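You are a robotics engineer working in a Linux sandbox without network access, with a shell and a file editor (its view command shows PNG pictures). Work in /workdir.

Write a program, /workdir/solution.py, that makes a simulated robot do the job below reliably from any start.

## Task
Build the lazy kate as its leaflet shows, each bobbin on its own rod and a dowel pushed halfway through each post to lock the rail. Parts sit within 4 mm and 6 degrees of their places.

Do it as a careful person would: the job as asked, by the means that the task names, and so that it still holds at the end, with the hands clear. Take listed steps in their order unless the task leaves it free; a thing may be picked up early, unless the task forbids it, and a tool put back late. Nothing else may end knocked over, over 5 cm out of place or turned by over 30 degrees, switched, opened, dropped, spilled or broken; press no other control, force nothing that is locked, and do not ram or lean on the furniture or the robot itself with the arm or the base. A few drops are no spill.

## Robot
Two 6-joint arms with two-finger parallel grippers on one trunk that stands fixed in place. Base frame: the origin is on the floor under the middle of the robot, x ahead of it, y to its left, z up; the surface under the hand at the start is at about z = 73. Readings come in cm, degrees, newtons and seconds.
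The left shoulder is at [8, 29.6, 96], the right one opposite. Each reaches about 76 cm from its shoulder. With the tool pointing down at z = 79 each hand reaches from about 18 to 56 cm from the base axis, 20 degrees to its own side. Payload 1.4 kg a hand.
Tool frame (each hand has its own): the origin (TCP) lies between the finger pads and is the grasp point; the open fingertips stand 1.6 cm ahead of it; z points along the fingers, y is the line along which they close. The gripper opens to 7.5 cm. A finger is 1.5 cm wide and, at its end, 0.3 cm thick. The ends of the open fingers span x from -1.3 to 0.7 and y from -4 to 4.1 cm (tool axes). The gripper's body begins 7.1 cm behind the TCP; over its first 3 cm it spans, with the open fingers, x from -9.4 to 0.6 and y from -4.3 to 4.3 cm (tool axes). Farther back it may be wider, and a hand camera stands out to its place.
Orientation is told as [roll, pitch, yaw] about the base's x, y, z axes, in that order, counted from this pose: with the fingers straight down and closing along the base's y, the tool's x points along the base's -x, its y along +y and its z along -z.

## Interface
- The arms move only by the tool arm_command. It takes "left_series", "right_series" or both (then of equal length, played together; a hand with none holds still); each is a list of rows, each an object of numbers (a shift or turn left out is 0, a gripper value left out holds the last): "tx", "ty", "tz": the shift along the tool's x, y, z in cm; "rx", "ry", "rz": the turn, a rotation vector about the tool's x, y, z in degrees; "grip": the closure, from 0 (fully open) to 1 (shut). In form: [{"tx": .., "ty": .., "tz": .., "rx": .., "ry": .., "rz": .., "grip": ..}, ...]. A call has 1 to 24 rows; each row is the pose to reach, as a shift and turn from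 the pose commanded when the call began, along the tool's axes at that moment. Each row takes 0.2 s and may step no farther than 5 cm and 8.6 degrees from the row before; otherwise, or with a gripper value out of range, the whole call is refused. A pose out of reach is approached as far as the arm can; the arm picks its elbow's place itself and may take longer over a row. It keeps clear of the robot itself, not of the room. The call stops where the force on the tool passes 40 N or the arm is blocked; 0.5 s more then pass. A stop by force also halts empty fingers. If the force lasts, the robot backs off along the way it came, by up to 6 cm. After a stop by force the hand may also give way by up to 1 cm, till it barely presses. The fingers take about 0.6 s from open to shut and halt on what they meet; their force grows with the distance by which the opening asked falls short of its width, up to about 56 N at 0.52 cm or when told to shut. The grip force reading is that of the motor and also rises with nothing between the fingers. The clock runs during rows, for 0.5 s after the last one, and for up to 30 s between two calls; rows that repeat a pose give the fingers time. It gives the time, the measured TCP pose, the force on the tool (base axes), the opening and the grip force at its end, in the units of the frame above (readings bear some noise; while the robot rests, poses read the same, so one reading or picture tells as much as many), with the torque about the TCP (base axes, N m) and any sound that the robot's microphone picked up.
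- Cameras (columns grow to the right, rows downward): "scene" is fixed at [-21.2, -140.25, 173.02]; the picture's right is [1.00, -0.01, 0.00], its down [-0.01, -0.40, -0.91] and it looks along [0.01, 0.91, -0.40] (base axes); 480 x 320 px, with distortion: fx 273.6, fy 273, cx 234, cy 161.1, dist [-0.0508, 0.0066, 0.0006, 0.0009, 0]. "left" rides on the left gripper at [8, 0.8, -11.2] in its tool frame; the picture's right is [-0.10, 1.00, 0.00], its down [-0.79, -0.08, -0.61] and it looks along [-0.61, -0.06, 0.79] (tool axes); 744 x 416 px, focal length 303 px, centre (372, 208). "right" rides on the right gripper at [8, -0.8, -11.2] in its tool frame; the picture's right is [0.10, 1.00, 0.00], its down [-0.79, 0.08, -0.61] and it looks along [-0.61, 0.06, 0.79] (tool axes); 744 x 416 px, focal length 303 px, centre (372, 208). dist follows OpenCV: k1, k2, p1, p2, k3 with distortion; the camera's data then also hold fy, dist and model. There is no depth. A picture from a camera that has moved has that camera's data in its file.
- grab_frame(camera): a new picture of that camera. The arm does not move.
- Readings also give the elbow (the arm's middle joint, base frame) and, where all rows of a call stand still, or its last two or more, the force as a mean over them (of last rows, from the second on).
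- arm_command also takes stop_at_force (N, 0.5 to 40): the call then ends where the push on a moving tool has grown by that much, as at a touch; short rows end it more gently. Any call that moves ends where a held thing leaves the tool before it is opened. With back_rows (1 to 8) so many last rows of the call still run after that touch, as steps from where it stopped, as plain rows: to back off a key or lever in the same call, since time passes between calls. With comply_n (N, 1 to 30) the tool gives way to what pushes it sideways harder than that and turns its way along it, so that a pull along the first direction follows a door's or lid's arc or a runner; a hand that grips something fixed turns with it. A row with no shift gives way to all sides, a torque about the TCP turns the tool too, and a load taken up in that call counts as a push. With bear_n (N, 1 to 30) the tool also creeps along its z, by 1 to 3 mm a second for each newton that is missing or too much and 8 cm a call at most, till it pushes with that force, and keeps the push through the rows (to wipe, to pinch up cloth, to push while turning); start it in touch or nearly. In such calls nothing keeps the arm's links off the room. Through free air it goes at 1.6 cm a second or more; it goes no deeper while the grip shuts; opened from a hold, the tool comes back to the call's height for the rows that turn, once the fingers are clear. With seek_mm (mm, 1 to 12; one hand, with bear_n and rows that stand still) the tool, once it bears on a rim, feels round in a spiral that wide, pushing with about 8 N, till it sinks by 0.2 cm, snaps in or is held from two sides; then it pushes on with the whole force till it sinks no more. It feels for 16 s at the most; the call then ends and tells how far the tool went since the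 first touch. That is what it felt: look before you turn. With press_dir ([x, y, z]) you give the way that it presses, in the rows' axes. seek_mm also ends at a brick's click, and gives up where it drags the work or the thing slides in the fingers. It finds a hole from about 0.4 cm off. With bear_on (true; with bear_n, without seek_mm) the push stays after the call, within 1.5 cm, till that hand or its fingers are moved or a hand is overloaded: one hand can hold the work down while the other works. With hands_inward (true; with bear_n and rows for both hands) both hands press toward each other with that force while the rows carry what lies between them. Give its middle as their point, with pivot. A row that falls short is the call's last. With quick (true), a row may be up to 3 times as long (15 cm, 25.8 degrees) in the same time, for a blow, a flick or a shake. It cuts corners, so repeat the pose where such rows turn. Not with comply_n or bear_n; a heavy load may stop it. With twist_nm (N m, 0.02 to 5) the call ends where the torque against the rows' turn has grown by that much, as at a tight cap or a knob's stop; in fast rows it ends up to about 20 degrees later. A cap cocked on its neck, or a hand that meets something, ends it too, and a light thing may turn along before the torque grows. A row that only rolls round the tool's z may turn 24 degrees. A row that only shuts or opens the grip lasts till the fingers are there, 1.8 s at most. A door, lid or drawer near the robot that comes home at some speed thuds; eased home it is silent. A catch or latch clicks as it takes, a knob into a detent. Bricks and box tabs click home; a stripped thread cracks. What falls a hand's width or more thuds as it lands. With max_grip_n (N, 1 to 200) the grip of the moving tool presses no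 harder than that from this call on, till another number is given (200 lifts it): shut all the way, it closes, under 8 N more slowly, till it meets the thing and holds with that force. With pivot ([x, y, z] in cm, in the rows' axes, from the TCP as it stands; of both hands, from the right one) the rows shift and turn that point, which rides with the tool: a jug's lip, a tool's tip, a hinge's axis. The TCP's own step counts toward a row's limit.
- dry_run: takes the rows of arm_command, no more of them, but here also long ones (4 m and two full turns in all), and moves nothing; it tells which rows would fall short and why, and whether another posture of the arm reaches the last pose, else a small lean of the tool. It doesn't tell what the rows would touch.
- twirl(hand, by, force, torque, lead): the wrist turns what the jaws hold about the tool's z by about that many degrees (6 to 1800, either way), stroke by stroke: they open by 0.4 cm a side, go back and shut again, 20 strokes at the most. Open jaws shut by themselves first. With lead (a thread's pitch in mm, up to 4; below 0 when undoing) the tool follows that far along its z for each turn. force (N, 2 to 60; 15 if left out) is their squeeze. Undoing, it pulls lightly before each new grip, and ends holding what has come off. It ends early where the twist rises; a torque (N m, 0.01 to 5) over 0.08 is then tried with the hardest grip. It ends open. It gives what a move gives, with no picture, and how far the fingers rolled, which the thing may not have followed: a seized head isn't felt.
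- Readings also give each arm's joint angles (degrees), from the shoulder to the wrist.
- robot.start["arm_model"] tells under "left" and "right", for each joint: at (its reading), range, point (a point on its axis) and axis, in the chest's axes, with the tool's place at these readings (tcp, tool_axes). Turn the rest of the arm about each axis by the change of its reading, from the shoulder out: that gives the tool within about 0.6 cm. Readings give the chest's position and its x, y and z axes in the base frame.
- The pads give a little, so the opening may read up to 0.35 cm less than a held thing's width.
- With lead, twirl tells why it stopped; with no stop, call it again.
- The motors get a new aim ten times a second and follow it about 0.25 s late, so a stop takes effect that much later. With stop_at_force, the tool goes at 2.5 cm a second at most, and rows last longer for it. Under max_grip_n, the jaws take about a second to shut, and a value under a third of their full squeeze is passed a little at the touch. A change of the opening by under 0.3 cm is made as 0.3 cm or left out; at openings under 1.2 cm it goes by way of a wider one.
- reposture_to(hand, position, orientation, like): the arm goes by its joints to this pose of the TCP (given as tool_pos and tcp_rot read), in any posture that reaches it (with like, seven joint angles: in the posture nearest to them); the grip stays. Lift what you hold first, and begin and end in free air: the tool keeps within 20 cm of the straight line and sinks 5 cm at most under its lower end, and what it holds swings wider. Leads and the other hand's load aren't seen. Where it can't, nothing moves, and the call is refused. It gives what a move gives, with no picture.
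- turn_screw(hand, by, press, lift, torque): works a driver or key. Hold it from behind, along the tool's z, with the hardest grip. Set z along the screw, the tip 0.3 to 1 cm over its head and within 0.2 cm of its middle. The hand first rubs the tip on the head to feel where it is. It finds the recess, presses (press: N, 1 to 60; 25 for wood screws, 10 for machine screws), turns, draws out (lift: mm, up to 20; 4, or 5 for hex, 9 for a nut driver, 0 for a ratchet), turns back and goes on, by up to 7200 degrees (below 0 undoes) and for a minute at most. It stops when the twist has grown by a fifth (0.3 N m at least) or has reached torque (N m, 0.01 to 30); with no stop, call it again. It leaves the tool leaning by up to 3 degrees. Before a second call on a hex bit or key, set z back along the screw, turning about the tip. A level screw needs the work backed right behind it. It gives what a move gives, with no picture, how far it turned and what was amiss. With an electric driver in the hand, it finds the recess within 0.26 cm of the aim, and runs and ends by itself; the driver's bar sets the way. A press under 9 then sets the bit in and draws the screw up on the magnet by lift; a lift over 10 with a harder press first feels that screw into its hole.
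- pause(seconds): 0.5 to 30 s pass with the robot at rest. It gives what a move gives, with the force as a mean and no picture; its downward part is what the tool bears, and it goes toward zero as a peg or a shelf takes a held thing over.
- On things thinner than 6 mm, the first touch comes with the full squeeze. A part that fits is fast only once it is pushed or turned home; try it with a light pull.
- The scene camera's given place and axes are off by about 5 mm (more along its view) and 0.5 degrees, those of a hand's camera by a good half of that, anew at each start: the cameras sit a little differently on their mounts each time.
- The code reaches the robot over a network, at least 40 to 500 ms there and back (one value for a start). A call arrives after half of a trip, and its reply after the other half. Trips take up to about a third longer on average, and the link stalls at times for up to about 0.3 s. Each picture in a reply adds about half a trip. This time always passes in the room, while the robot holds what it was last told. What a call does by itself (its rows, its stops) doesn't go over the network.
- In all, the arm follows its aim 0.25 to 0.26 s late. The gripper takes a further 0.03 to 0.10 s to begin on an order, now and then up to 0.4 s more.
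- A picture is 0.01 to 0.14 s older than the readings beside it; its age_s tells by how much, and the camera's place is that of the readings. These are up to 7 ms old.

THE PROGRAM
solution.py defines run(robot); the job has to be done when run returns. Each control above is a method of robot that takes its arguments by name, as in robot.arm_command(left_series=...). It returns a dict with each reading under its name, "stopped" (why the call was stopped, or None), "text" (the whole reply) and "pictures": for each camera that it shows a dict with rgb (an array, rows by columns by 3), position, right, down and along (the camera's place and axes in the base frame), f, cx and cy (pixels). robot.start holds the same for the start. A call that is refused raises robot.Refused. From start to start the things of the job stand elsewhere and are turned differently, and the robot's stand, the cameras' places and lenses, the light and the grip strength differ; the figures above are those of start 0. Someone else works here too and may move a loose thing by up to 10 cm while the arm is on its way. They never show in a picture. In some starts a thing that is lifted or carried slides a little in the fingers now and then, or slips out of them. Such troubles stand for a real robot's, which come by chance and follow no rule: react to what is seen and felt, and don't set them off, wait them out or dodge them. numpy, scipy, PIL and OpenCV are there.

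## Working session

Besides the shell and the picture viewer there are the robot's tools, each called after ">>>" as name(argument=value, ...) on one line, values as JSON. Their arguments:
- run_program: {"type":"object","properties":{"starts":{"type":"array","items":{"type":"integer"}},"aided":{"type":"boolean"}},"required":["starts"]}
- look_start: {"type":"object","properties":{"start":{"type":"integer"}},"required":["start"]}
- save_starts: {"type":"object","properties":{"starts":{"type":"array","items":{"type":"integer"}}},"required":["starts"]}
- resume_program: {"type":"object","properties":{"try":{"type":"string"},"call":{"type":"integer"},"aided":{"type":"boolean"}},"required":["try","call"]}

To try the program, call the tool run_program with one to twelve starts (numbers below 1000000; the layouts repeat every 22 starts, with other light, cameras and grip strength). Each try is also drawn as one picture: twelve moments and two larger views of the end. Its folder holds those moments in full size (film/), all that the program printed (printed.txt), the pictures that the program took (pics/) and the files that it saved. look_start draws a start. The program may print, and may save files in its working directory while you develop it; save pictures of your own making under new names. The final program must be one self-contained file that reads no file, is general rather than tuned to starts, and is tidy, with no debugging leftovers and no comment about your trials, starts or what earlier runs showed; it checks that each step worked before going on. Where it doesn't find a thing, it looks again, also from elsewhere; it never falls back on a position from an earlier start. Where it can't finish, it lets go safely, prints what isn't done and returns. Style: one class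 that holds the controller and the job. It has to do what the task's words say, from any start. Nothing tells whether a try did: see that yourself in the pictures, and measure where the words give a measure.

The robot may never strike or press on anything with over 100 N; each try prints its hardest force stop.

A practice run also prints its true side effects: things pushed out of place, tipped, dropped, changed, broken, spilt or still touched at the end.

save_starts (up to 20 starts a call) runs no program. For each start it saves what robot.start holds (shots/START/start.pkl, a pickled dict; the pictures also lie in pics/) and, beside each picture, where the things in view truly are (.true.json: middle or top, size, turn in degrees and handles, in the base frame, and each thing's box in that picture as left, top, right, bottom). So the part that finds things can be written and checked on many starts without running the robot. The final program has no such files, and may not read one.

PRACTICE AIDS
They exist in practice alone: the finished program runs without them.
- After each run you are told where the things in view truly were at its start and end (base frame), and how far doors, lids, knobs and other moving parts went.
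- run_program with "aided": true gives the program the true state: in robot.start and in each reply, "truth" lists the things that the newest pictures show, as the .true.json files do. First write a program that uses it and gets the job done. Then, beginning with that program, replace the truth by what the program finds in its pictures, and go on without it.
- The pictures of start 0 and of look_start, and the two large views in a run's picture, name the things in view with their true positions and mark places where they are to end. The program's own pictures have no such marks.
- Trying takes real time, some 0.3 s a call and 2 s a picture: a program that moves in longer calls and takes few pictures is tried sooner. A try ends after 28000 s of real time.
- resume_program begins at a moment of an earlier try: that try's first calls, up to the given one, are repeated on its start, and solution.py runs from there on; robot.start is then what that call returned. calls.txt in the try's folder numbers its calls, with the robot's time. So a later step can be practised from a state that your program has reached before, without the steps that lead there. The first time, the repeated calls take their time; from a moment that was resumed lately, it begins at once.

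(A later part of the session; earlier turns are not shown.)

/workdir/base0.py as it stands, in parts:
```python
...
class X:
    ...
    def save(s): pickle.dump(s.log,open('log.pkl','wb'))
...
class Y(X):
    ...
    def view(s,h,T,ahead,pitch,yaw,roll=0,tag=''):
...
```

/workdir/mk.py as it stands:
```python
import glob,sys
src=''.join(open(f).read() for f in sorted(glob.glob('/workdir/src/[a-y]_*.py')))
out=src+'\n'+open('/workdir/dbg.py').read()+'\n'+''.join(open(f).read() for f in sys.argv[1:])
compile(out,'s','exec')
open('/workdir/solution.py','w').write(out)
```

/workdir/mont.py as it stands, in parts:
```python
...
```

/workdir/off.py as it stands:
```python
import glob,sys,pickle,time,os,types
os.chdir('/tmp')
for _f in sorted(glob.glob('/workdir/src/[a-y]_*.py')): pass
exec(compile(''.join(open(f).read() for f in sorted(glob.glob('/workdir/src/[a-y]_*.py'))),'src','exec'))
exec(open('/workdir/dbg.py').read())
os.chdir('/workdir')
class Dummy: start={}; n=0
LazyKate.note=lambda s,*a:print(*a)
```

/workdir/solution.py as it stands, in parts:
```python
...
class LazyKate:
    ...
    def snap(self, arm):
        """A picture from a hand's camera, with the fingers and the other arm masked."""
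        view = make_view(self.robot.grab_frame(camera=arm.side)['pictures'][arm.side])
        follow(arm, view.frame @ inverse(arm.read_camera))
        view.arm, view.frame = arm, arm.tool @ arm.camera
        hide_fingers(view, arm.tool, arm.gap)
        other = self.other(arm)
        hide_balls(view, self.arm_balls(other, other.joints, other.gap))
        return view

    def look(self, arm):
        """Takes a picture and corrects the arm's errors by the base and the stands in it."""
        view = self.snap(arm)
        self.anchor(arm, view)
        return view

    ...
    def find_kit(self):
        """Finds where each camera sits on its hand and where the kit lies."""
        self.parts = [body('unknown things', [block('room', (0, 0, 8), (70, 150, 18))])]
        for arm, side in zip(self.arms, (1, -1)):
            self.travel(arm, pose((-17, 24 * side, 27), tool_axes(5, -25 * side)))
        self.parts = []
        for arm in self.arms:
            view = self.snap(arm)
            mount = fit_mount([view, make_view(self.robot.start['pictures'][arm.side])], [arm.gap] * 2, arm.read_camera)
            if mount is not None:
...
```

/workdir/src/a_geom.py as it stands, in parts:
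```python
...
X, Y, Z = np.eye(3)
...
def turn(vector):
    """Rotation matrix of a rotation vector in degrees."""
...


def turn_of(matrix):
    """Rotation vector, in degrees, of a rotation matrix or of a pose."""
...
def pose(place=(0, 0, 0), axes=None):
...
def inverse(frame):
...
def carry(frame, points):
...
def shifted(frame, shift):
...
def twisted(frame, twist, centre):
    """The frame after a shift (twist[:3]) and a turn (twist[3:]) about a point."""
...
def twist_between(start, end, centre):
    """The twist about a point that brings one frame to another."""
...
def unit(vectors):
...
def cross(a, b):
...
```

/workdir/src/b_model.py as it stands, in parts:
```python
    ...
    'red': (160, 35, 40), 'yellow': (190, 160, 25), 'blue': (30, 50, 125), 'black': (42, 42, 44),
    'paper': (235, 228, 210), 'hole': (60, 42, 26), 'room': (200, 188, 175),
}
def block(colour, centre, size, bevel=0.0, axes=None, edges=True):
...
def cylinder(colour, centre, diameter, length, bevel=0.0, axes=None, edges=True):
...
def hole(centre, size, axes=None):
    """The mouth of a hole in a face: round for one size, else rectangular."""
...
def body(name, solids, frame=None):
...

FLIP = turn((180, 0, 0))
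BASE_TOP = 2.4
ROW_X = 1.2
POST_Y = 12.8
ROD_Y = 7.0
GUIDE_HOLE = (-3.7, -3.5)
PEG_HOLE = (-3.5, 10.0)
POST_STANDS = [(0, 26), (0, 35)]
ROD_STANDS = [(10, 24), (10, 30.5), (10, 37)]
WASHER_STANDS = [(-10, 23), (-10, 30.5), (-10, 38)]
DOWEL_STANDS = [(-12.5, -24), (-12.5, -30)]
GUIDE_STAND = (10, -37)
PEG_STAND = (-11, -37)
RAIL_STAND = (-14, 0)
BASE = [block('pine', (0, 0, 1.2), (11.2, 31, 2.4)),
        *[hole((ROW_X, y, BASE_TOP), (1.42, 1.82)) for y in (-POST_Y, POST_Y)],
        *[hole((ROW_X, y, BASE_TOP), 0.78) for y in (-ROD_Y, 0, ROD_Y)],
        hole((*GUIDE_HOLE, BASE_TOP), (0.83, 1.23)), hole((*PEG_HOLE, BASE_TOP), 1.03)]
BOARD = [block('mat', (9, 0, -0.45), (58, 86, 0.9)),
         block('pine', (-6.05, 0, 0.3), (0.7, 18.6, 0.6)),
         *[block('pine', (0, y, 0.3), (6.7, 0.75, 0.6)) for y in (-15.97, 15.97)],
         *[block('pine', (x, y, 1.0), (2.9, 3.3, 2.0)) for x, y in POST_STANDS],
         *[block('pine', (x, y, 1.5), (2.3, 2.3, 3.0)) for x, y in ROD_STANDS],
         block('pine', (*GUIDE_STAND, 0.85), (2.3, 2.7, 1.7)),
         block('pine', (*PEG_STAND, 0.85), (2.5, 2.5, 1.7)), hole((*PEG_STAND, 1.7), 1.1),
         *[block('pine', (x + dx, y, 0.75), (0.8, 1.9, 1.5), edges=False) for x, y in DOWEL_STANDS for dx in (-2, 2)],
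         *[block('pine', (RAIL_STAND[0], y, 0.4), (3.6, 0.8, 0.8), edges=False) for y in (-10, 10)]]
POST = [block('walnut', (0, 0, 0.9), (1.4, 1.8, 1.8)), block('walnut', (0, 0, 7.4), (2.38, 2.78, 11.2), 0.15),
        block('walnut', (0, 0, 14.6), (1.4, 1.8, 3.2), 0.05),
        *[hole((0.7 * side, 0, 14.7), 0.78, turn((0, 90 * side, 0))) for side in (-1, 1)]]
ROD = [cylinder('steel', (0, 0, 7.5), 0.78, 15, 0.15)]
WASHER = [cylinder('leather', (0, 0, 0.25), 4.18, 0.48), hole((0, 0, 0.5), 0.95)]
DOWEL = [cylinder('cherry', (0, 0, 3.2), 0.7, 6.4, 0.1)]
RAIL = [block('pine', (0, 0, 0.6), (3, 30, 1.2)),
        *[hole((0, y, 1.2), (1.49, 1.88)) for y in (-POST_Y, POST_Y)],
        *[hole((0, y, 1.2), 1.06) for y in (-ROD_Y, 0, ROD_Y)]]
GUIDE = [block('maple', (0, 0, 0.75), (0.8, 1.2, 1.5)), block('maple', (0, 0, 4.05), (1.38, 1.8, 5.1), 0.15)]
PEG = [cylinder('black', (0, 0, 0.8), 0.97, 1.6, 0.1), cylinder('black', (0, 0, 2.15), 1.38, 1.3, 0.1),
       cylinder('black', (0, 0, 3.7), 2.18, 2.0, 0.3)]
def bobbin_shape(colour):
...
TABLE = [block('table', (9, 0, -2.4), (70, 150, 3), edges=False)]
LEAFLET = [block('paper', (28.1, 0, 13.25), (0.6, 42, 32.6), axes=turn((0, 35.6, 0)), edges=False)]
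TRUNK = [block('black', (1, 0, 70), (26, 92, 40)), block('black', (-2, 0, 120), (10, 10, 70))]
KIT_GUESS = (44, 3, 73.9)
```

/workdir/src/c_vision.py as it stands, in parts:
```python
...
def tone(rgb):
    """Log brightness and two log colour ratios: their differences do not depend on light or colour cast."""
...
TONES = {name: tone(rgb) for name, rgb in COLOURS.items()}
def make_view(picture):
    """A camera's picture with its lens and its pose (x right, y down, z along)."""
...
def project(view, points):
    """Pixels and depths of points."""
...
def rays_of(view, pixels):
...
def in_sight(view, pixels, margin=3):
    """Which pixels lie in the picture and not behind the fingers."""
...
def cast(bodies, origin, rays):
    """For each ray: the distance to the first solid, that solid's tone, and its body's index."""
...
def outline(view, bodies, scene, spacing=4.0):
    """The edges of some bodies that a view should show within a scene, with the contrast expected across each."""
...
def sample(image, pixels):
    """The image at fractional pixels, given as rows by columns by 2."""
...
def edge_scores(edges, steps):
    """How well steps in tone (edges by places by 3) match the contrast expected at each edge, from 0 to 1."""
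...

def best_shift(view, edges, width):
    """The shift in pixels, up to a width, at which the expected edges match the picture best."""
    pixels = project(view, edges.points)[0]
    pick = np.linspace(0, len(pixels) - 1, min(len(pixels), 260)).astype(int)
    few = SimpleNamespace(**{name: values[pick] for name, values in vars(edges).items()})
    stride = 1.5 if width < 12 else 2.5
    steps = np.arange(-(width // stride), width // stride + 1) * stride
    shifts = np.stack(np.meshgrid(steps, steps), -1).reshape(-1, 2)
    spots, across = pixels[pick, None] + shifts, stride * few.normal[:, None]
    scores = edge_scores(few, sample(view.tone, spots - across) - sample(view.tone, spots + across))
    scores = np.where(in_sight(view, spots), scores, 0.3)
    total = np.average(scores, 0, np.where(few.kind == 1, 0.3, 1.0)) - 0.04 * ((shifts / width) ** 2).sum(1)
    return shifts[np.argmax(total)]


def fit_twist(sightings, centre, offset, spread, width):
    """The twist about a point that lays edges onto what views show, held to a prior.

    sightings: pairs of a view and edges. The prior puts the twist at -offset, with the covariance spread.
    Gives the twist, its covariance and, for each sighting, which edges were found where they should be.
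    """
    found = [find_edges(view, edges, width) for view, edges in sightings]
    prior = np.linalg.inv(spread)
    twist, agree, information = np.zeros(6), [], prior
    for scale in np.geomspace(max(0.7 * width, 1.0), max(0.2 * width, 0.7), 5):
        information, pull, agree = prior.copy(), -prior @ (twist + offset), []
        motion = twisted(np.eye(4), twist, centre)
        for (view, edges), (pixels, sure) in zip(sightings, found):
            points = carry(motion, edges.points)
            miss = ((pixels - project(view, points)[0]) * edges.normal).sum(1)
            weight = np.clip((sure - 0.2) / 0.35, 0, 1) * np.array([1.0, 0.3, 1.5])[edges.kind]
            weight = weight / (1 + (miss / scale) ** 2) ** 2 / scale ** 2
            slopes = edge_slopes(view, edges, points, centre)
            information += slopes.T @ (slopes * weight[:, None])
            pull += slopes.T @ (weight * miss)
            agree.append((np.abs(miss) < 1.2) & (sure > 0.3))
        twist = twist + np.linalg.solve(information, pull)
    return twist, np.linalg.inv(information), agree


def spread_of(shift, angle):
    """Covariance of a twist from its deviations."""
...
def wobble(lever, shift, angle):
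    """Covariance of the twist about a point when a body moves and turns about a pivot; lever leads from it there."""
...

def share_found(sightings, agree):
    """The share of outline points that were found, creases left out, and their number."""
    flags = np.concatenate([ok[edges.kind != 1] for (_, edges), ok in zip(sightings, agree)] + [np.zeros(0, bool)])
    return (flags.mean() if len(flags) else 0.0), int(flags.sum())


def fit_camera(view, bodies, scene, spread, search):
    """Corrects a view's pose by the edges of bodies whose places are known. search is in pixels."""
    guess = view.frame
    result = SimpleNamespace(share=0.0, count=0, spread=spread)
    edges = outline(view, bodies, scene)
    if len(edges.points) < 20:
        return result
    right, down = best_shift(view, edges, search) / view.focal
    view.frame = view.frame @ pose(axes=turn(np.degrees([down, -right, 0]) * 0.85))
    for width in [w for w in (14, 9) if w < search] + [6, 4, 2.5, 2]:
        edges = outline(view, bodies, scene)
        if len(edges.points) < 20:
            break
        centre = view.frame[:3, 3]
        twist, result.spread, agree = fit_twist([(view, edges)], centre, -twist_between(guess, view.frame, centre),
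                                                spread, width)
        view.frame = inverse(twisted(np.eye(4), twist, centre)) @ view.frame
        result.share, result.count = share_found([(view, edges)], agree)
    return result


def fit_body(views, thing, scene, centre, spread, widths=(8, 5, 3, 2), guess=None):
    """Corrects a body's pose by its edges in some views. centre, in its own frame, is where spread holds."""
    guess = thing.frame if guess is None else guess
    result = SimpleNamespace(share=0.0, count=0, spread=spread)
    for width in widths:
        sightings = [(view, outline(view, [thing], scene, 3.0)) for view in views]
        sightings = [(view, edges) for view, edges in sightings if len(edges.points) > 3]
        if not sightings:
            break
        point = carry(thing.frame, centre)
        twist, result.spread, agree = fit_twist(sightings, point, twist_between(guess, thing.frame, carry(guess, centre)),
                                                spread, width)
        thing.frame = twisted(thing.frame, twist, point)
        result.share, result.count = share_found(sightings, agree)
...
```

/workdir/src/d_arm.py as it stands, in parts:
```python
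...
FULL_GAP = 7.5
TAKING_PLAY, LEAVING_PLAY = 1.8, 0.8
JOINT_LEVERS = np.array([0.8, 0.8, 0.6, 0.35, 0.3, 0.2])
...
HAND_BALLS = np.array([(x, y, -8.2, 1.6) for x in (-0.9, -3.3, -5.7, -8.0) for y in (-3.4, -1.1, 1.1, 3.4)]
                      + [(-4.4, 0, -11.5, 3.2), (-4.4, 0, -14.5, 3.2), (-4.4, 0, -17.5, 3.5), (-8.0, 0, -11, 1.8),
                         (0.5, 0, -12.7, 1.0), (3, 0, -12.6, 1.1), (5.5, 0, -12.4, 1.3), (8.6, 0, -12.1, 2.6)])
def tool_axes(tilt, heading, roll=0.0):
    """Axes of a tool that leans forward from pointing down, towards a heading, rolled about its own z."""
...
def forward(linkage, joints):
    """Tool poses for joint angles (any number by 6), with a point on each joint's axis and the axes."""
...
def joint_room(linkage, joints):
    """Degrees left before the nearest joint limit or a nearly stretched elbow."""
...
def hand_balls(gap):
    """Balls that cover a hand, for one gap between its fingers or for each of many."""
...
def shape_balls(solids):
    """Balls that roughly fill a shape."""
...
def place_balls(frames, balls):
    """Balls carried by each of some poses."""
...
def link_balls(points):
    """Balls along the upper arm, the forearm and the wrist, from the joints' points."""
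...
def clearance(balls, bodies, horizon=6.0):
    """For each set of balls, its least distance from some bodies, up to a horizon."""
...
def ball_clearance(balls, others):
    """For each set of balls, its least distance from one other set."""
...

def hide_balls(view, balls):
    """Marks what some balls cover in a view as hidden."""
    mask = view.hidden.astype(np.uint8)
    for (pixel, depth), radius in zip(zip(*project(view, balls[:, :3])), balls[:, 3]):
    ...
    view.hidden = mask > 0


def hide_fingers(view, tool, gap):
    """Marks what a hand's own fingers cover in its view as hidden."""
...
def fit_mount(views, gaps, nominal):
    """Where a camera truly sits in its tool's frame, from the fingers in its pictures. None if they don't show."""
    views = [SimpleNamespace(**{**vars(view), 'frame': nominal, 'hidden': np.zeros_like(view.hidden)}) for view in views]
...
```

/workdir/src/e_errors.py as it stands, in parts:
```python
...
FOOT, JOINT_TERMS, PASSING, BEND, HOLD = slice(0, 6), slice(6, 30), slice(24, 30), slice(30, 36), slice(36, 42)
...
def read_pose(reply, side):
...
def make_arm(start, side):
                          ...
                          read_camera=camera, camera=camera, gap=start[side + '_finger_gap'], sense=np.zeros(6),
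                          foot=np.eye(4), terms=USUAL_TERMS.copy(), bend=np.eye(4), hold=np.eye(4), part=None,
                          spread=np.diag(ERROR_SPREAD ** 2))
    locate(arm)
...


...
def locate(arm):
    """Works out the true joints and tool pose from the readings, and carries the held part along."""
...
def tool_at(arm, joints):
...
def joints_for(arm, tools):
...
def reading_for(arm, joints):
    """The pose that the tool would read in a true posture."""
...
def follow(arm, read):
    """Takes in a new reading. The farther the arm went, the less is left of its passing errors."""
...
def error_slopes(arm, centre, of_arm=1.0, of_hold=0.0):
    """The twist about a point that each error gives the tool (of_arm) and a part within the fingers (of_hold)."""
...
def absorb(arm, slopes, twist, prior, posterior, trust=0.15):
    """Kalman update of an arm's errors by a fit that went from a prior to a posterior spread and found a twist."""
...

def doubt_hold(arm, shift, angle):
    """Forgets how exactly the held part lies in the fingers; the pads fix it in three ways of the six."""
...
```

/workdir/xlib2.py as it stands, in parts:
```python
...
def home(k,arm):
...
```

```bash
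cd /workdir
cat > src/e_parts.py <<'EOF'
# ---------------------------------------------------------------- the loose parts

def grips_at(spots, depths, tilts, sides):
    """Grips as (tool pose in the part's frame, width, merit).

    spots: (y, z, merit); depths: (how far the spot lies ahead of the TCP, merit);
    tilts of the tool from the part's z: (degrees, merit); sides: (heading, width).
    """
    return [(pose((0, y, z), tool_axes(tilt, heading)) @ pose((0, 0, -ahead)), width, bonus + firmness + liking)
            for y, z, bonus in spots for ahead, firmness in depths for tilt, liking in tilts for heading, width in sides]


def traits(solids, grips, ups, depth, turns=24, flips=False, force=200, lift=3.0, drops=(0.0,)):
    """What sets one kind of part apart.

    ups: which of its axes may point up when it lies loose; depth: how far it slides from its host's mouth to its seat;
    turns, flips: it looks the same after so many turns about its z, and end for end; force: the grip it is held with;
    lift: what clears its stand; drops: how far short of its seat the hand may let go.
    """
    length = max(solid.frame[2, 3] + solid.half[2] for solid in solids)
    twins = [pose(axes=turn((0, 0, 360 * k / turns))) for k in range(turns)]
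    twins += [twin @ pose((0, 0, length), FLIP) for twin in twins if flips]
    grips = [grip for grip in grips if clearance(place_balls(grip[0], HAND_BALLS), [body('', solids)]) > 0.4]
    return dict(solids=solids, colour=max(solids, key=lambda solid: solid.half.prod()).colour, length=length,
                middle=length / 2 * Z, twins=np.array(twins), round=turns > 2, ups=ups, depth=depth, force=force,
                lift=lift, drops=drops, grips=np.array([grip[0] for grip in grips]),
                widths=np.array([grip[1] for grip in grips]), merits=np.array([grip[2] for grip in grips]))


UPRIGHT = [(30, 0), (40, 0), (50, 0), (60, -0.3), (70, -0.8), (80, -1.5)]
KINDS = {
    'post': traits(POST, grips_at([(0, 9, 0), (0, 10.5, 0), (0, 12, -0.3)], [(0, 0), (0.8, -1)], UPRIGHT,
                                  [(0, 2.8), (90, 2.4)]), [X, Y], 1.8, turns=2),
    'rod': traits(ROD, grips_at([(0, 7, 0.3), (0, 8.5, 0), (0, 10, -0.3)], [(0, 0), (1.4, -2)], UPRIGHT, [(0, 0.8)]),
                  [X], 1.9, flips=True, lift=4.2),
    'washer': traits(WASHER, grips_at([(0, 0.25, 0)], [(1.0, 0), (1.5, -1.5)],
                                      [(0, -1), (15, 0), (25, 0), (35, 0), (45, 0), (55, -1)], [(0, 4.1)]),
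                     [Z], 13.1, flips=True, force=20, drops=(3, 4, 5, 6, 7, 8.5)),
    'rail': traits(RAIL, grips_at([(y, 0.6, -abs(y) / 4) for y in (-7, -3.5, 0, 3.5, 7)], [(1.0, 0), (1.3, -0.5)],
                                  [(tilt, 0) for tilt in (0, 15, 30, 45)], [(90, 3.0)]),
                   [Z, *unit(np.array([Z + 0.27 * X, Z - 0.27 * X]))], 3.4, turns=2, flips=True),
    'dowel': traits(DOWEL, grips_at([(0, 3.6, 0)], [(0.9, 0), (1.4, -1.5)],
                                    [(-tilt, 0) for tilt in (45, 55, 65, 75, 90)], [(0, 0.7)]),
                    [X], 3.9, flips=True, drops=(2.0,)),
    'guide': traits(GUIDE, grips_at([(0, 4.5, 0), (0, 5.5, 0)], [(0, 0), (1.2, -1.5)], [(15, 0)] + UPRIGHT,
                                    [(0, 1.8), (90, 1.4)]), [X, Y], 1.5, turns=2),
    'peg': traits(PEG, grips_at([(0, 3.7, 0)], [(0.3, 0), (0.9, -1)], [(0, 0), (15, 0)] + UPRIGHT + [(100, -2), (120, -2),
                                                                                                  (150, -2)], [(0, 2.2)]),
                  [Z, X, -Z], 1.6),
    **{f'{colour} bobbin': traits(bobbin_shape(colour),
                                  grips_at([(0, 9.75, 0)], [(0, 0)], [(tilt, 0) for tilt in (25, 35, 45, 55, 65, 75)],
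                                           [(0, 5.5)]), [Z, X], 12.6, flips=True, force=40, drops=(0.1, 0.5, 1.0, 2.0))
       for colour in ('red', 'yellow', 'blue')},
}
IN_STAND = spread_of((0.15, 0.15, 0.03), (0.7, 0.7, 2))
LYING = spread_of((1, 1, 0.2), (2, 2, 10))


def make_part(name, stand, seat, hosts):
    """A part with the pose that it should start in, the one that it must end in, and what it is joined to there.

    frame is where it is thought to be; rest and spread tell where it can be, given what it rests on.
    """
    return SimpleNamespace(name=name, frame=stand, rest=stand, spread=IN_STAND, seat=seat, hosts=hosts, seated=False,
                           **KINDS[name])


def corners_of(solid):
    """Points whose hull is a solid."""
    angles = np.radians(np.arange(0, 360, 22.5))
    ring = np.column_stack([np.cos(angles), np.sin(angles)]) if solid.kind == 'cylinder' else [(1, 1), (1, -1), (-1, -1), (-1, 1)]
    return carry(solid.frame, np.array([(x, y, z) for x, y in ring for z in (-1, 1)]) * solid.half)


def resting_poses(part, step):
    """The ways in which a part can lie on a level surface at z = 0, with its middle over the origin."""
    corners = np.vstack([corners_of(solid) for solid in part.solids]) - part.middle
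    frames = []
    for up in part.ups:
        axes = Rotation.align_vectors([Z], [up])[0].as_matrix()
        span = 1 if part.round and abs(up[2]) == 1 else 180 if up[2] or part.twins[-1, 2, 2] < 0 else 360
        frames += [pose((0, 0, -(corners @ up).min()), turn((0, 0, yaw)) @ axes) @ pose(-part.middle)
                   for yaw in range(0, span, step)]
    return frames


def level_under(place, bodies):
    """The height of the surface under a place."""
    return 30 - cast(bodies, np.array([place[0], place[1], 30.0]), -Z[None])[0][0]


def colour_gains(view, scene, colour):
    """For every second pixel, from -1 to 1: does it look more like a colour than like what the scene has there?"""
    tones, hidden = view.tone[::2, ::2], view.hidden[::2, ::2]
    pixels = 2 * np.indices(hidden.shape)[::-1].reshape(2, -1).T
    _, expected, owner = cast(scene, view.frame[:3, 3], rays_of(view, pixels))
    expected, owner = expected.reshape(tones.shape), owner.reshape(hidden.shape)
    usable = ~hidden & (owner >= 0) & ~np.all(expected == TONES['paper'], -1)
    if usable.sum() < 500:
        return np.zeros(hidden.shape, np.float32)
    on_mat = usable & np.all(expected == TONES['mat'], -1)
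    tones = tones - np.median((tones - expected)[on_mat if on_mat.sum() > 500 else usable], 0)
    unlike_scene, unlike_colour = (np.linalg.norm((tones - other) * (0.8, 1, 1), axis=-1)
                                   for other in (expected, TONES[colour]))
    gains = np.clip(np.minimum(unlike_scene - unlike_colour, 0.65 - unlike_colour) / 0.2, -1, 1)
    border = cv2.morphologyEx(expected, cv2.MORPH_GRADIENT, np.ones((3, 3))).max(-1) > 0
    return np.where(usable & ~border, gains, 0).astype(np.float32)


def match_silhouette(view, part, frame, gains, reach):
    """Slides a part's silhouette over the gains. Gives the best sum and the pixel where its middle then lies."""
    eye = carry(inverse(frame), view.frame[:3, 3])
    solids = sorted((solid for solid in part.solids if solid.colour != 'hole'),
                    key=lambda solid: -np.linalg.norm(solid.frame[:3, 3] - eye))
    hulls = [np.clip(project(view, carry(frame, corners_of(solid)))[0] / 2, -150, 500) for solid in solids]
    low, high = np.floor(np.vstack(hulls).min(0)).astype(int), np.ceil(np.vstack(hulls).max(0)).astype(int)
    mask = np.zeros((high - low + 1)[::-1], np.float32)
    for solid, hull in zip(solids, hulls):
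        cv2.fillConvexPoly(mask, cv2.convexHull(((hull - low) * 8).astype(np.int32)), float(solid.colour == part.colour),
                           shift=3)
    window = cv2.warpAffine(gains, np.column_stack([np.eye(2), reach - low]), tuple((high - low + 1 + 2 * reach).tolist()))
    sums = cv2.matchTemplate(window, mask, cv2.TM_CCORR)
    sums *= 1 - 0.05 * (((np.indices(sums.shape) - reach) / reach) ** 2).sum(0)
    _, best, _, shift = cv2.minMaxLoc(sums)
    return best, project(view, carry(frame, part.middle))[0] + 2 * (np.array(shift) - reach)


def guess_poses(view, part, scene, ground):
    """Resting poses of a part that would explain the patches of its colour in a view, the likeliest first."""
    gains, eye = colour_gains(view, scene, part.colour), view.frame[:3, 3]

    def laid(resting, pixel):
        ray, middle, level = rays_of(view, pixel), carry(resting, part.middle), 0.0
        for _ in range(2):
            place = eye + ray * (level + middle[2] - eye[2]) / min(ray[2], -0.15)
            level = np.clip(level_under(place, ground), -0.9, BASE_TOP)
        return shifted(resting, (place[0], place[1], level))

    _, _, boxes, centres = cv2.connectedComponentsWithStats((gains > 0.4).astype(np.uint8))
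    guesses = []
    for box, centre in sorted(zip(boxes[1:], centres[1:]), key=lambda blob: -blob[0][4])[:4]:
        if box[4] < 12 or rays_of(view, 2 * centre)[2] > -0.3:
            continue
        rated = [(*match_silhouette(view, part, laid(resting, 2 * centre), gains, 6 + int(2 * part.length + box[2:4].max() // 3)), resting)
                 for resting in resting_poses(part, 10)]
        for _, pixel, resting in sorted(rated, key=lambda entry: -entry[0])[:4]:
            score, pixel = match_silhouette(view, part, laid(resting, pixel), gains, 5)
            guesses.append((score, laid(resting, pixel)))
    return [frame for score, frame in sorted(guesses, key=lambda guess: -guess[0]) if score > 8]


EOF
python - <<'EOF'
p='/workdir/src/c_vision.py'; s=open(p).read()
a=s.index('def share_found'); 
s=s[:a]+'''def share_found(sightings, agree):
    """The share of outline points that were found, creases left out, and how many were looked for."""
    flags = np.concatenate([ok[edges.kind != 1] for (_, edges), ok in zip(sightings, agree)] + [np.zeros(0, bool)])
    return (flags.mean() if len(flags) else 0.0), len(flags)


def fit_camera(view, bodies, scene, spread, search):
    """Corrects a view's pose by the edges of bodies whose places are known. search is in pixels."""
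    guess = view.frame
    result = SimpleNamespace(share=0.0, count=0, spread=spread)
    edges = outline(view, bodies, scene)
    if len(edges.points) < 20:
        return result
    right, down = best_shift(view, edges, search) / view.focal
    view.frame = view.frame @ pose(axes=turn(np.degrees([down, -right, 0]) * 0.85))
    for width in [w for w in (14, 9) if w < search] + [6, 4, 2.5, 2]:
        edges = outline(view, bodies, scene)
        if len(edges.points) < 20:
            break
        centre = view.frame[:3, 3]
        twist, result.spread, agree = fit_twist([(view, edges)], centre, -twist_between(guess, view.frame, centre),
                                                spread, width)
        view.frame = inverse(twisted(np.eye(4), twist, centre)) @ view.frame
        result.share, result.count = share_found([(view, edges)], agree)
    return result


def fit_body(views, thing, scene, frame, guess, spread, search=0):
    """Fits a body's pose to its edges in some views, beginning at a frame and held to a guess.

    spread holds about the body's middle. With search, the first view is scanned that many pixels wide first.
    """
    moved = body(thing.name, thing.solids, frame)
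    scene = [other for other in scene if other is not thing] + [moved]
    result = SimpleNamespace(share=0.0, count=0, spread=spread, frame=frame)
    edges = outline(views[0], [moved], scene) if search else None
    if search and len(edges.points) > 3:
        depth = project(views[0], carry(frame, thing.middle))[1]
        shift = np.r_[best_shift(views[0], edges, search), 0] * depth / views[0].focal
        moved.frame = shifted(frame, views[0].frame[:3, :3] @ shift)
    for width in (7, 4.5, 3, 2, 2):
        sightings = [(view, outline(view, [moved], scene, 3.0)) for view in views]
        sightings = [(view, edges) for view, edges in sightings if len(edges.points) > 3]
        if not sightings:
            break
        centre = carry(moved.frame, thing.middle)
        offset = twist_between(guess, moved.frame, carry(guess, thing.middle))
        twist, result.spread, agree = fit_twist(sightings, centre, offset, spread, width)
        result.frame = moved.frame = twisted(moved.frame, twist, centre)
        result.share, result.count = share_found(sightings, agree)
    return result


'''
open(p,'w').write(s)
p='/workdir/src/b_model.py'; s=open(p).read()
s=s.replace("""ROD = [cylinder('steel', (0, 0, 7.5), 0.78, 15, 0.15)]""","""ROD = [cylinder('steel', (0, 0, 7.5), 0.78, 15, 0.2)]""")
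s=s.replace("""*[block('pine', (x + dx, y, 0.75), (0.8, 1.9, 1.5), edges=False) for x, y in DOWEL_STANDS for dx in (-2, 2)],""","""*[block('pine', (x + dx, y, 0.72), (0.8, 1.9, 1.44), edges=False) for x, y in DOWEL_STANDS for dx in (-2, 2)],""")
s=s.replace("""block('maple', (0, 0, 4.05), (1.38, 1.8, 5.1), 0.15)]""","""block('maple', (0, 0, 4.05), (1.38, 1.8, 5.1), 0.15),
         cylinder('ring', (0, 0, 7.55), 1.8, 0.25, axes=turn((0, 90, 0)), edges=False)]""")
s=s.replace("""'paper': (235, 228, 210),""","""'ring': (150, 125, 70), 'paper': (235, 228, 210),""")
s=s.replace("""        *[hole((0, y, 1.2), (1.49, 1.88)) for y in (-POST_Y, POST_Y)],
        *[hole((0, y, 1.2), 1.06) for y in (-ROD_Y, 0, ROD_Y)]]""","""        *[hole((0, y, z), size, axes) for z, axes in ((1.2, None), (0, FLIP)) for y, size in
          ((-POST_Y, (1.49, 1.88)), (-ROD_Y, 1.06), (0, 1.06), (ROD_Y, 1.06), (POST_Y, (1.49, 1.88)))]]""")
s=s.replace("""WASHER = [cylinder('leather', (0, 0, 0.25), 4.18, 0.48), hole((0, 0, 0.5), 0.95)]""","""WASHER = [cylinder('leather', (0, 0, 0.25), 4.18, 0.5), hole((0, 0, 0.5), 0.95), hole((0, 0, 0), 0.95, FLIP)]""")
open(p,'w').write(s)
EOF
grep -n "WASHER_STANDS" -r src | head; python mont.py v/m.png 1 2 runs/014_start0/pics/230_left.png
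```

```text
src/b_model.py:42:WASHER_STANDS = [(-10, 23), (-10, 30.5), (-10, 38)]
```

View /workdir/v/m.png

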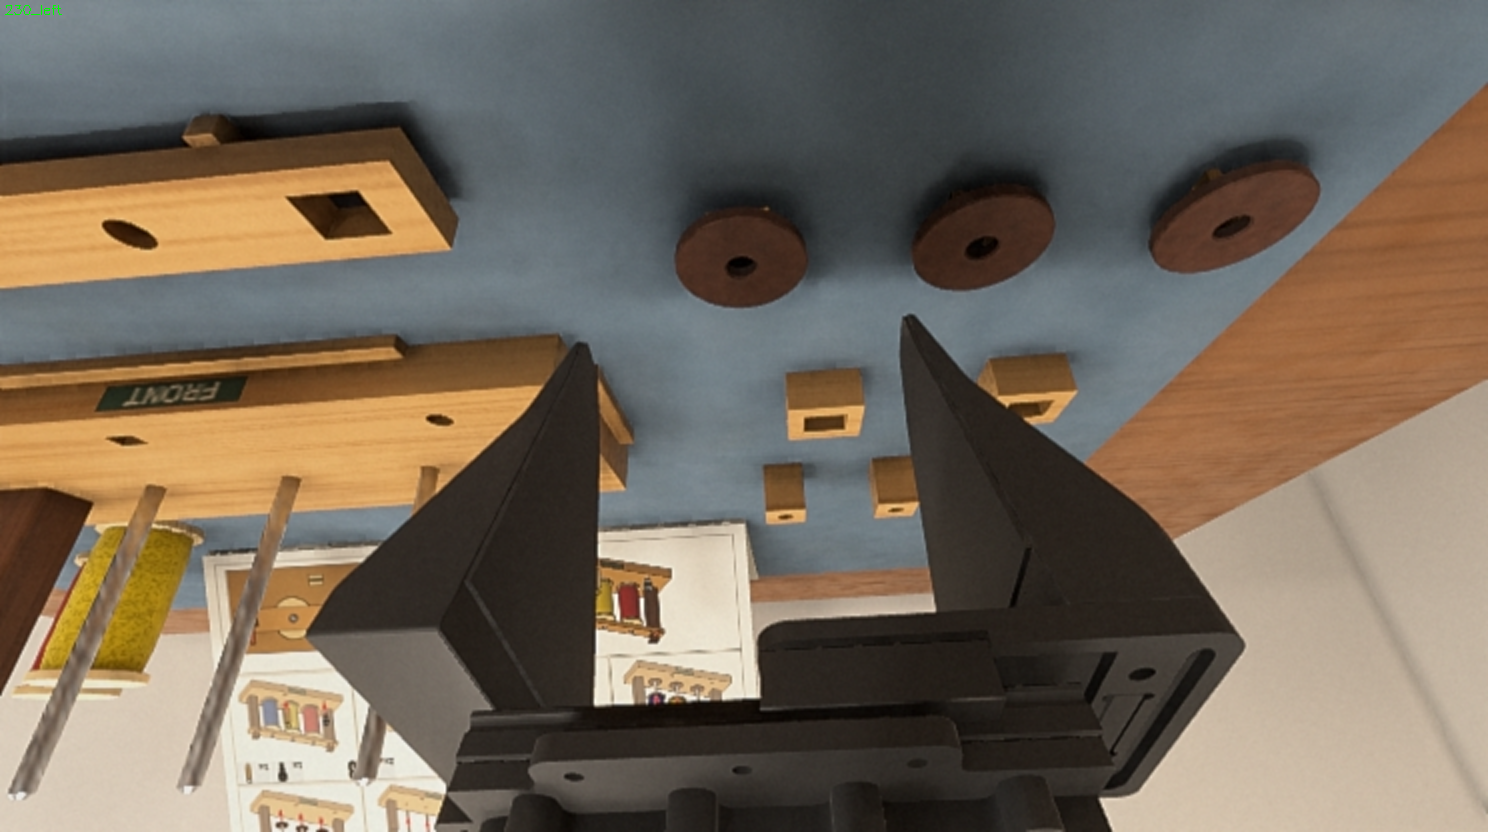

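```bash
cd /workdir && python - <<'EOF'
p='/workdir/src/b_model.py'; s=open(p).read()
s=s.replace("""         *[block('pine', (RAIL_STAND[0], y, 0.4)""","""         *[block('pine', (x, y, 0.4), (2.2, 2.2, 0.8), edges=False) for x, y in WASHER_STANDS],
         *[block('pine', (RAIL_STAND[0], y, 0.4)""")
s=s.replace("""FLIP = turn((180, 0, 0))""","""def without(things, unwanted):
    return [thing for thing in things if not any(thing is other for other in unwanted)]


FLIP = turn((180, 0, 0))""")
s=s.rstrip('\n')+'\n\n\n'
open(p,'w').write(s)
p='/workdir/src/a_geom.py'; s=open(p).read().rstrip('\n')+'\n\n\n'; open(p,'w').write(s)
p='/workdir/src/c_vision.py'; s=open(p).read()
a=s.index('def fit_body'); 
s=s[:a]+'''def fit_body(views, thing, scene, frame, guess, spread):
    """Fits a body's pose to its edges in some views, beginning at a frame. spread, about its middle, holds it to a guess."""
    moved = body(thing.name, thing.solids, frame)
    scene = without(scene, [thing]) + [moved]
    result = SimpleNamespace(share=0.0, count=0, spread=spread, frame=frame)
    for width in (7, 4.5, 3, 2, 2):
        sightings = [(view, outline(view, [moved], scene, 3.0)) for view in views]
        sightings = [(view, edges) for view, edges in sightings if len(edges.points) > 3]
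        if not sightings:
            break
        centre = carry(moved.frame, thing.middle)
        offset = twist_between(guess, moved.frame, carry(guess, thing.middle))
        twist, result.spread, agree = fit_twist(sightings, centre, offset, spread, width)
        result.frame = moved.frame = twisted(moved.frame, twist, centre)
        result.share, result.count = share_found(sightings, agree)
    return result


def scan_body(views, thing, scene, centre, spread):
    """Tries many twists about a point, drawn from a spread. Gives the body's pose after the best, if it is clearly better."""
    sightings = [(view, thinned(outline(view, [thing], scene, 3.0), 130)) for view in views]
    sightings = [(view, edges) for view, edges in sightings if len(edges.points) > 3]
    if not sightings:
        return None
    random, best = np.random.default_rng(0), np.zeros(6)
    for scale, stride, count in ((1.5, 2.5, 4000), (0.3, 1.5, 600)):
        twists = best + random.multivariate_normal(np.zeros(6), spread, count) * random.uniform(0, scale, (count, 1))
        twists[:2] = np.zeros(6), best
        turns, total = Rotation.from_rotvec(twists[:, 3:], degrees=True).as_matrix(), 0
        for view, edges in sightings:
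            points = (turns @ (edges.points - centre).T).transpose(2, 0, 1) + centre + twists[:, :3]
            total = total + edge_support(view, edges, project(view, points)[0], stride)
        winner = np.argmax(total)
        best = twists[winner]
    return twisted(thing.frame, best, centre) if total[winner] > 1.06 * total[0] + 1 else None


'''
a=s.index('def best_shift'); b=s.index('def fit_twist')
s=s[:a]+'''def thinned(edges, count):
    pick = np.linspace(0, len(edges.points) - 1, min(len(edges.points), count)).astype(int)
    return SimpleNamespace(**{name: values[pick] for name, values in vars(edges).items()})


def edge_support(view, edges, spots, stride):
    """How well a view supports each of many placings of some edges (edges by placings by 2)."""
    across = stride * edges.normal[:, None]
    scores = edge_scores(edges, sample(view.tone, spots - across) - sample(view.tone, spots + across))
    return np.where(edges.kind == 1, 0.3, 1.0) @ np.where(in_sight(view, spots), scores, 0.3)


def best_shift(view, edges, width):
    """The shift in pixels, up to a width, at which the expected edges match the picture best."""
    edges, stride = thinned(edges, 260), 1.5 if width < 12 else 2.5
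    steps = np.arange(-(width // stride), width // stride + 1) * stride
    shifts = np.stack(np.meshgrid(steps, steps), -1).reshape(-1, 2)
    support = edge_support(view, edges, project(view, edges.points)[0][:, None] + shifts, stride)
    return shifts[np.argmax(support / len(edges.points) - 0.035 * ((shifts / width) ** 2).sum(1))]


'''+s[b:]
open(p,'w').write(s)
for n in ('d_arm','e_errors'):
    p=f'/workdir/src/{n}.py'; s=open(p).read().rstrip('\n')+'\n\n\n'; open(p,'w').write(s)
p='/workdir/src/e_errors.py'; s=open(p).read()
a=s.index('def doubt_hold')
s=s[:a]+'''def hold_spread(shift, angle):
    """How a part may move between the pads, which fix it in three ways of the six."""
    return spread_of((shift, 0.04, shift), (0.8, angle, 0.8))


def set_hold(arm, frame, shift, angle):
    """Takes the held part to lie at a pose, give or take a shift and an angle."""
    arm.hold, arm.part.frame = inverse(arm.tool) @ frame, frame
    arm.spread[HOLD], arm.spread[:, HOLD] = 0, 0
    arm.spread[HOLD, HOLD] = hold_spread(shift, angle)


'''
s=s.replace("""hold=np.eye(4), part=None,""","""hold=np.eye(4), part=None,
                          width=0.0,""")
open(p,'w').write(s)
p='/workdir/src/e_parts.py'; s=open(p).read()
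s=s.replace("""grips_at([(0, 3.6, 0)], [(0.9, 0), (1.4, -1.5)],""","""grips_at([(0, 3.6, 0), (0, 5.6, 0)], [(0.9, 0), (1.4, -1.5)],""").replace("flips=True, drops=(2.0,)","flips=True, drops=(0.0, 2.0)")
a=s.index('def make_part'); b=s.index('def corners_of')
s=s[:a]+'''def make_part(name, stand, seat, hosts, loose=False):
    """A part with the pose that it should start in, the one that it must end in, and what it is joined to there.

    frame is where it is thought to be; rest and spread tell where it can be, given what it rests on.
    A loose part has no sure place and has to be found first.
    """
    return SimpleNamespace(name=name, frame=stand, rest=stand, spread=IN_STAND, seat=seat, hosts=hosts, loose=loose,
                           found=not loose, seated=False, **KINDS[name])


def list_steps(base):
    """The leaflet's steps, each as its parts in the order in which they are easiest to reach."""
    def row(y, z):
        return pose((ROW_X, y, z))

    rod_places = (-ROD_Y, 0, ROD_Y)
    posts = [make_part('post', pose((*stand, 0.2)), row(y, 0.6), [base]) for stand, y in zip(POST_STANDS, (-POST_Y, POST_Y))]
    rods = [make_part('rod', pose((*stand, 0)), row(y, 0.5), [base]) for stand, y in zip(ROD_STANDS, rod_places)]
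    washers = [make_part('washer', pose((*stand, 0.8)), row(y, BASE_TOP), [rod])
               for stand, y, rod in zip(WASHER_STANDS, rod_places, rods)]
    bobbins = [make_part(f'{colour} bobbin', pose((5, -30, 0)), row(rod_places[k], 2.9), [rods[k]], loose=True)
               for colour, k in (('yellow', 1), ('blue', 0), ('red', 2))]
    rail = make_part('rail', pose((*RAIL_STAND, 0.8)), row(0, 13.6), posts, loose=True)
    dowels = [make_part('dowel', pose((x + 3.2, y, 1.53), turn((0, -90, 0))),
                        post.seat @ pose((3.2, 0, CROSS_HOLE), turn((0, -90, 0))), [post])
              for (x, y), post in zip(DOWEL_STANDS, posts)]
    peg = make_part('peg', pose((*PEG_STAND, 0)), pose((*PEG_HOLE, 0.8)), [base], loose=True)
    guide = make_part('guide', pose((*GUIDE_STAND, 0.2)), pose((*GUIDE_HOLE, 0.9)), [base])
    return [posts, rods, washers, bobbins, [rail], dowels, [peg, guide]]


def meeting_points(part, height):
    """Where a part's foot, that far short of its seat, meets each of its hosts if they stand as drawn."""
    places = np.array([host.seat[:3, 3] for host in part.hosts])
    return carry(part.seat, height * Z) + places - places.mean(0)


def aim_for(part, height):
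    """The pose of a part that far short of its seat, shifted and turned along with its hosts."""
    drawn = meeting_points(part, height)
    actual = np.array([carry(host.frame @ inverse(host.seat), point) for host, point in zip(part.hosts, drawn)])
    skew = np.degrees(cross(unit(drawn[-1] - drawn[0]), unit(actual[-1] - actual[0])))
    return pose(actual.mean(0), turn(skew * Z) @ part.seat[:3, :3])


def misfit(part):
    """How far a part is short of its seat, how far beside its way there, and by what angle it is askew."""
    height = carry(inverse(aim_for(part, 0)) @ part.frame, part.middle)[2] - part.middle[2]
    aim = aim_for(part, np.clip(height, 0, part.depth))
    offset = carry(inverse(aim) @ part.frame, part.middle) - part.middle
    relative = (inverse(aim) @ part.frame @ part.twins)[:, :3, :3]
    cosine = relative[:, 2, 2] if part.round else (np.trace(relative, axis1=1, axis2=2) - 1) / 2
    return SimpleNamespace(height=np.clip(height, 0, part.depth) + offset[2], aside=np.hypot(*offset[:2]),
                           angle=np.degrees(np.arccos(np.clip(cosine.max(), -1, 1))))


def is_entered(part):
    off = misfit(part)
    return -3 < off.height < part.depth - 0.45 and off.aside < 1.2 and off.angle < 15


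def is_home(part):
    off = misfit(part)
    return abs(off.height) < 0.27 and off.aside < 0.3 + 0.03 * part.length and off.angle < 5.5


'''+s[b:]
open(p,'w').write(s)
p='/workdir/src/b_model.py'; s=open(p).read()
s=s.replace("ROD_Y = 7.0\n","ROD_Y = 7.0\nCROSS_HOLE = 14.7\n").replace("hole((0.7 * side, 0, 14.7), 0.78","hole((0.7 * side, 0, CROSS_HOLE), 0.78")
open(p,'w').write(s)
EOF
cat > src/f_ctrl.py <<'EOF'
class LazyKate:
    """The controller and the job. A step that does not work raises RuntimeError and is tried again."""

    def __init__(self, robot):
        self.robot = robot
        self.random = np.random.default_rng(0)
        self.left, self.right = self.arms = [make_arm(robot.start, side) for side in ('left', 'right')]
        for arm in self.arms:
            arm.foot = pose(-np.array(KIT_GUESS))
            locate(arm)
        self.board, self.table, self.leaflet = body('board', BOARD), body('table', TABLE), body('leaflet', LEAFLET)
        self.base = SimpleNamespace(name='base', solids=BASE, frame=np.eye(4), rest=np.eye(4), seat=np.eye(4),
                                    middle=1.2 * Z, spread=spread_of((0.1, 0.1, 0.01), (0.05, 0.05, 0.4)), colour='pine')
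        self.steps = list_steps(self.base)
        self.parts = [part for step in self.steps for part in step]
        self.unknown = [body('unknown things', [block('room', (0, 0, 8), (70, 150, 18))])]

    @property
    def scene(self):
        return [self.board, self.base, self.table, self.leaflet] + [part for part in self.parts if part.found]

    @property
    def missing(self):
        return [part for part in self.parts if not part.found]

    def other(self, arm):
        return self.right if arm is self.left else self.left

    # ------------------------------------------------------------ moving

    def command(self, arm, rows, **options):
        """Sends rows to one arm and takes in the readings. Gives the reason of a stop, if any."""
        try:
            reply = self.robot.arm_command(**{arm.side + '_series': rows}, **options)
        except self.robot.Refused as refusal:
            raise RuntimeError(f'a move was refused: {refusal}') from refusal
        for each in self.arms:
            each.gap = reply[each.side + '_finger_gap']
            follow(each, read_pose(reply, each.side))
        self.trace(arm, rows, options, reply)
        for each in self.arms:
            if each.part and not grips_width(each, each.width):
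                part, each.part = each.part, None
                part.found = False
                raise RuntimeError(f'the {part.name} slipped from the {each.side} hand')
        return reply['stopped']

    def play(self, arm, postures, rest=1, **options):
        """Runs through true postures, one a row."""
        aims = [reading_for(arm, joints) for joints in postures]
        aims += aims[-1:] * rest
        origin = arm.read
        for first in range(0, len(aims), 24):
            steps = [inverse(origin) @ aim for aim in aims[first:first + 24]]
            rows = [dict(zip(('tx', 'ty', 'tz', 'rx', 'ry', 'rz'), np.r_[step[:3, 3], turn_of(step)].tolist()))
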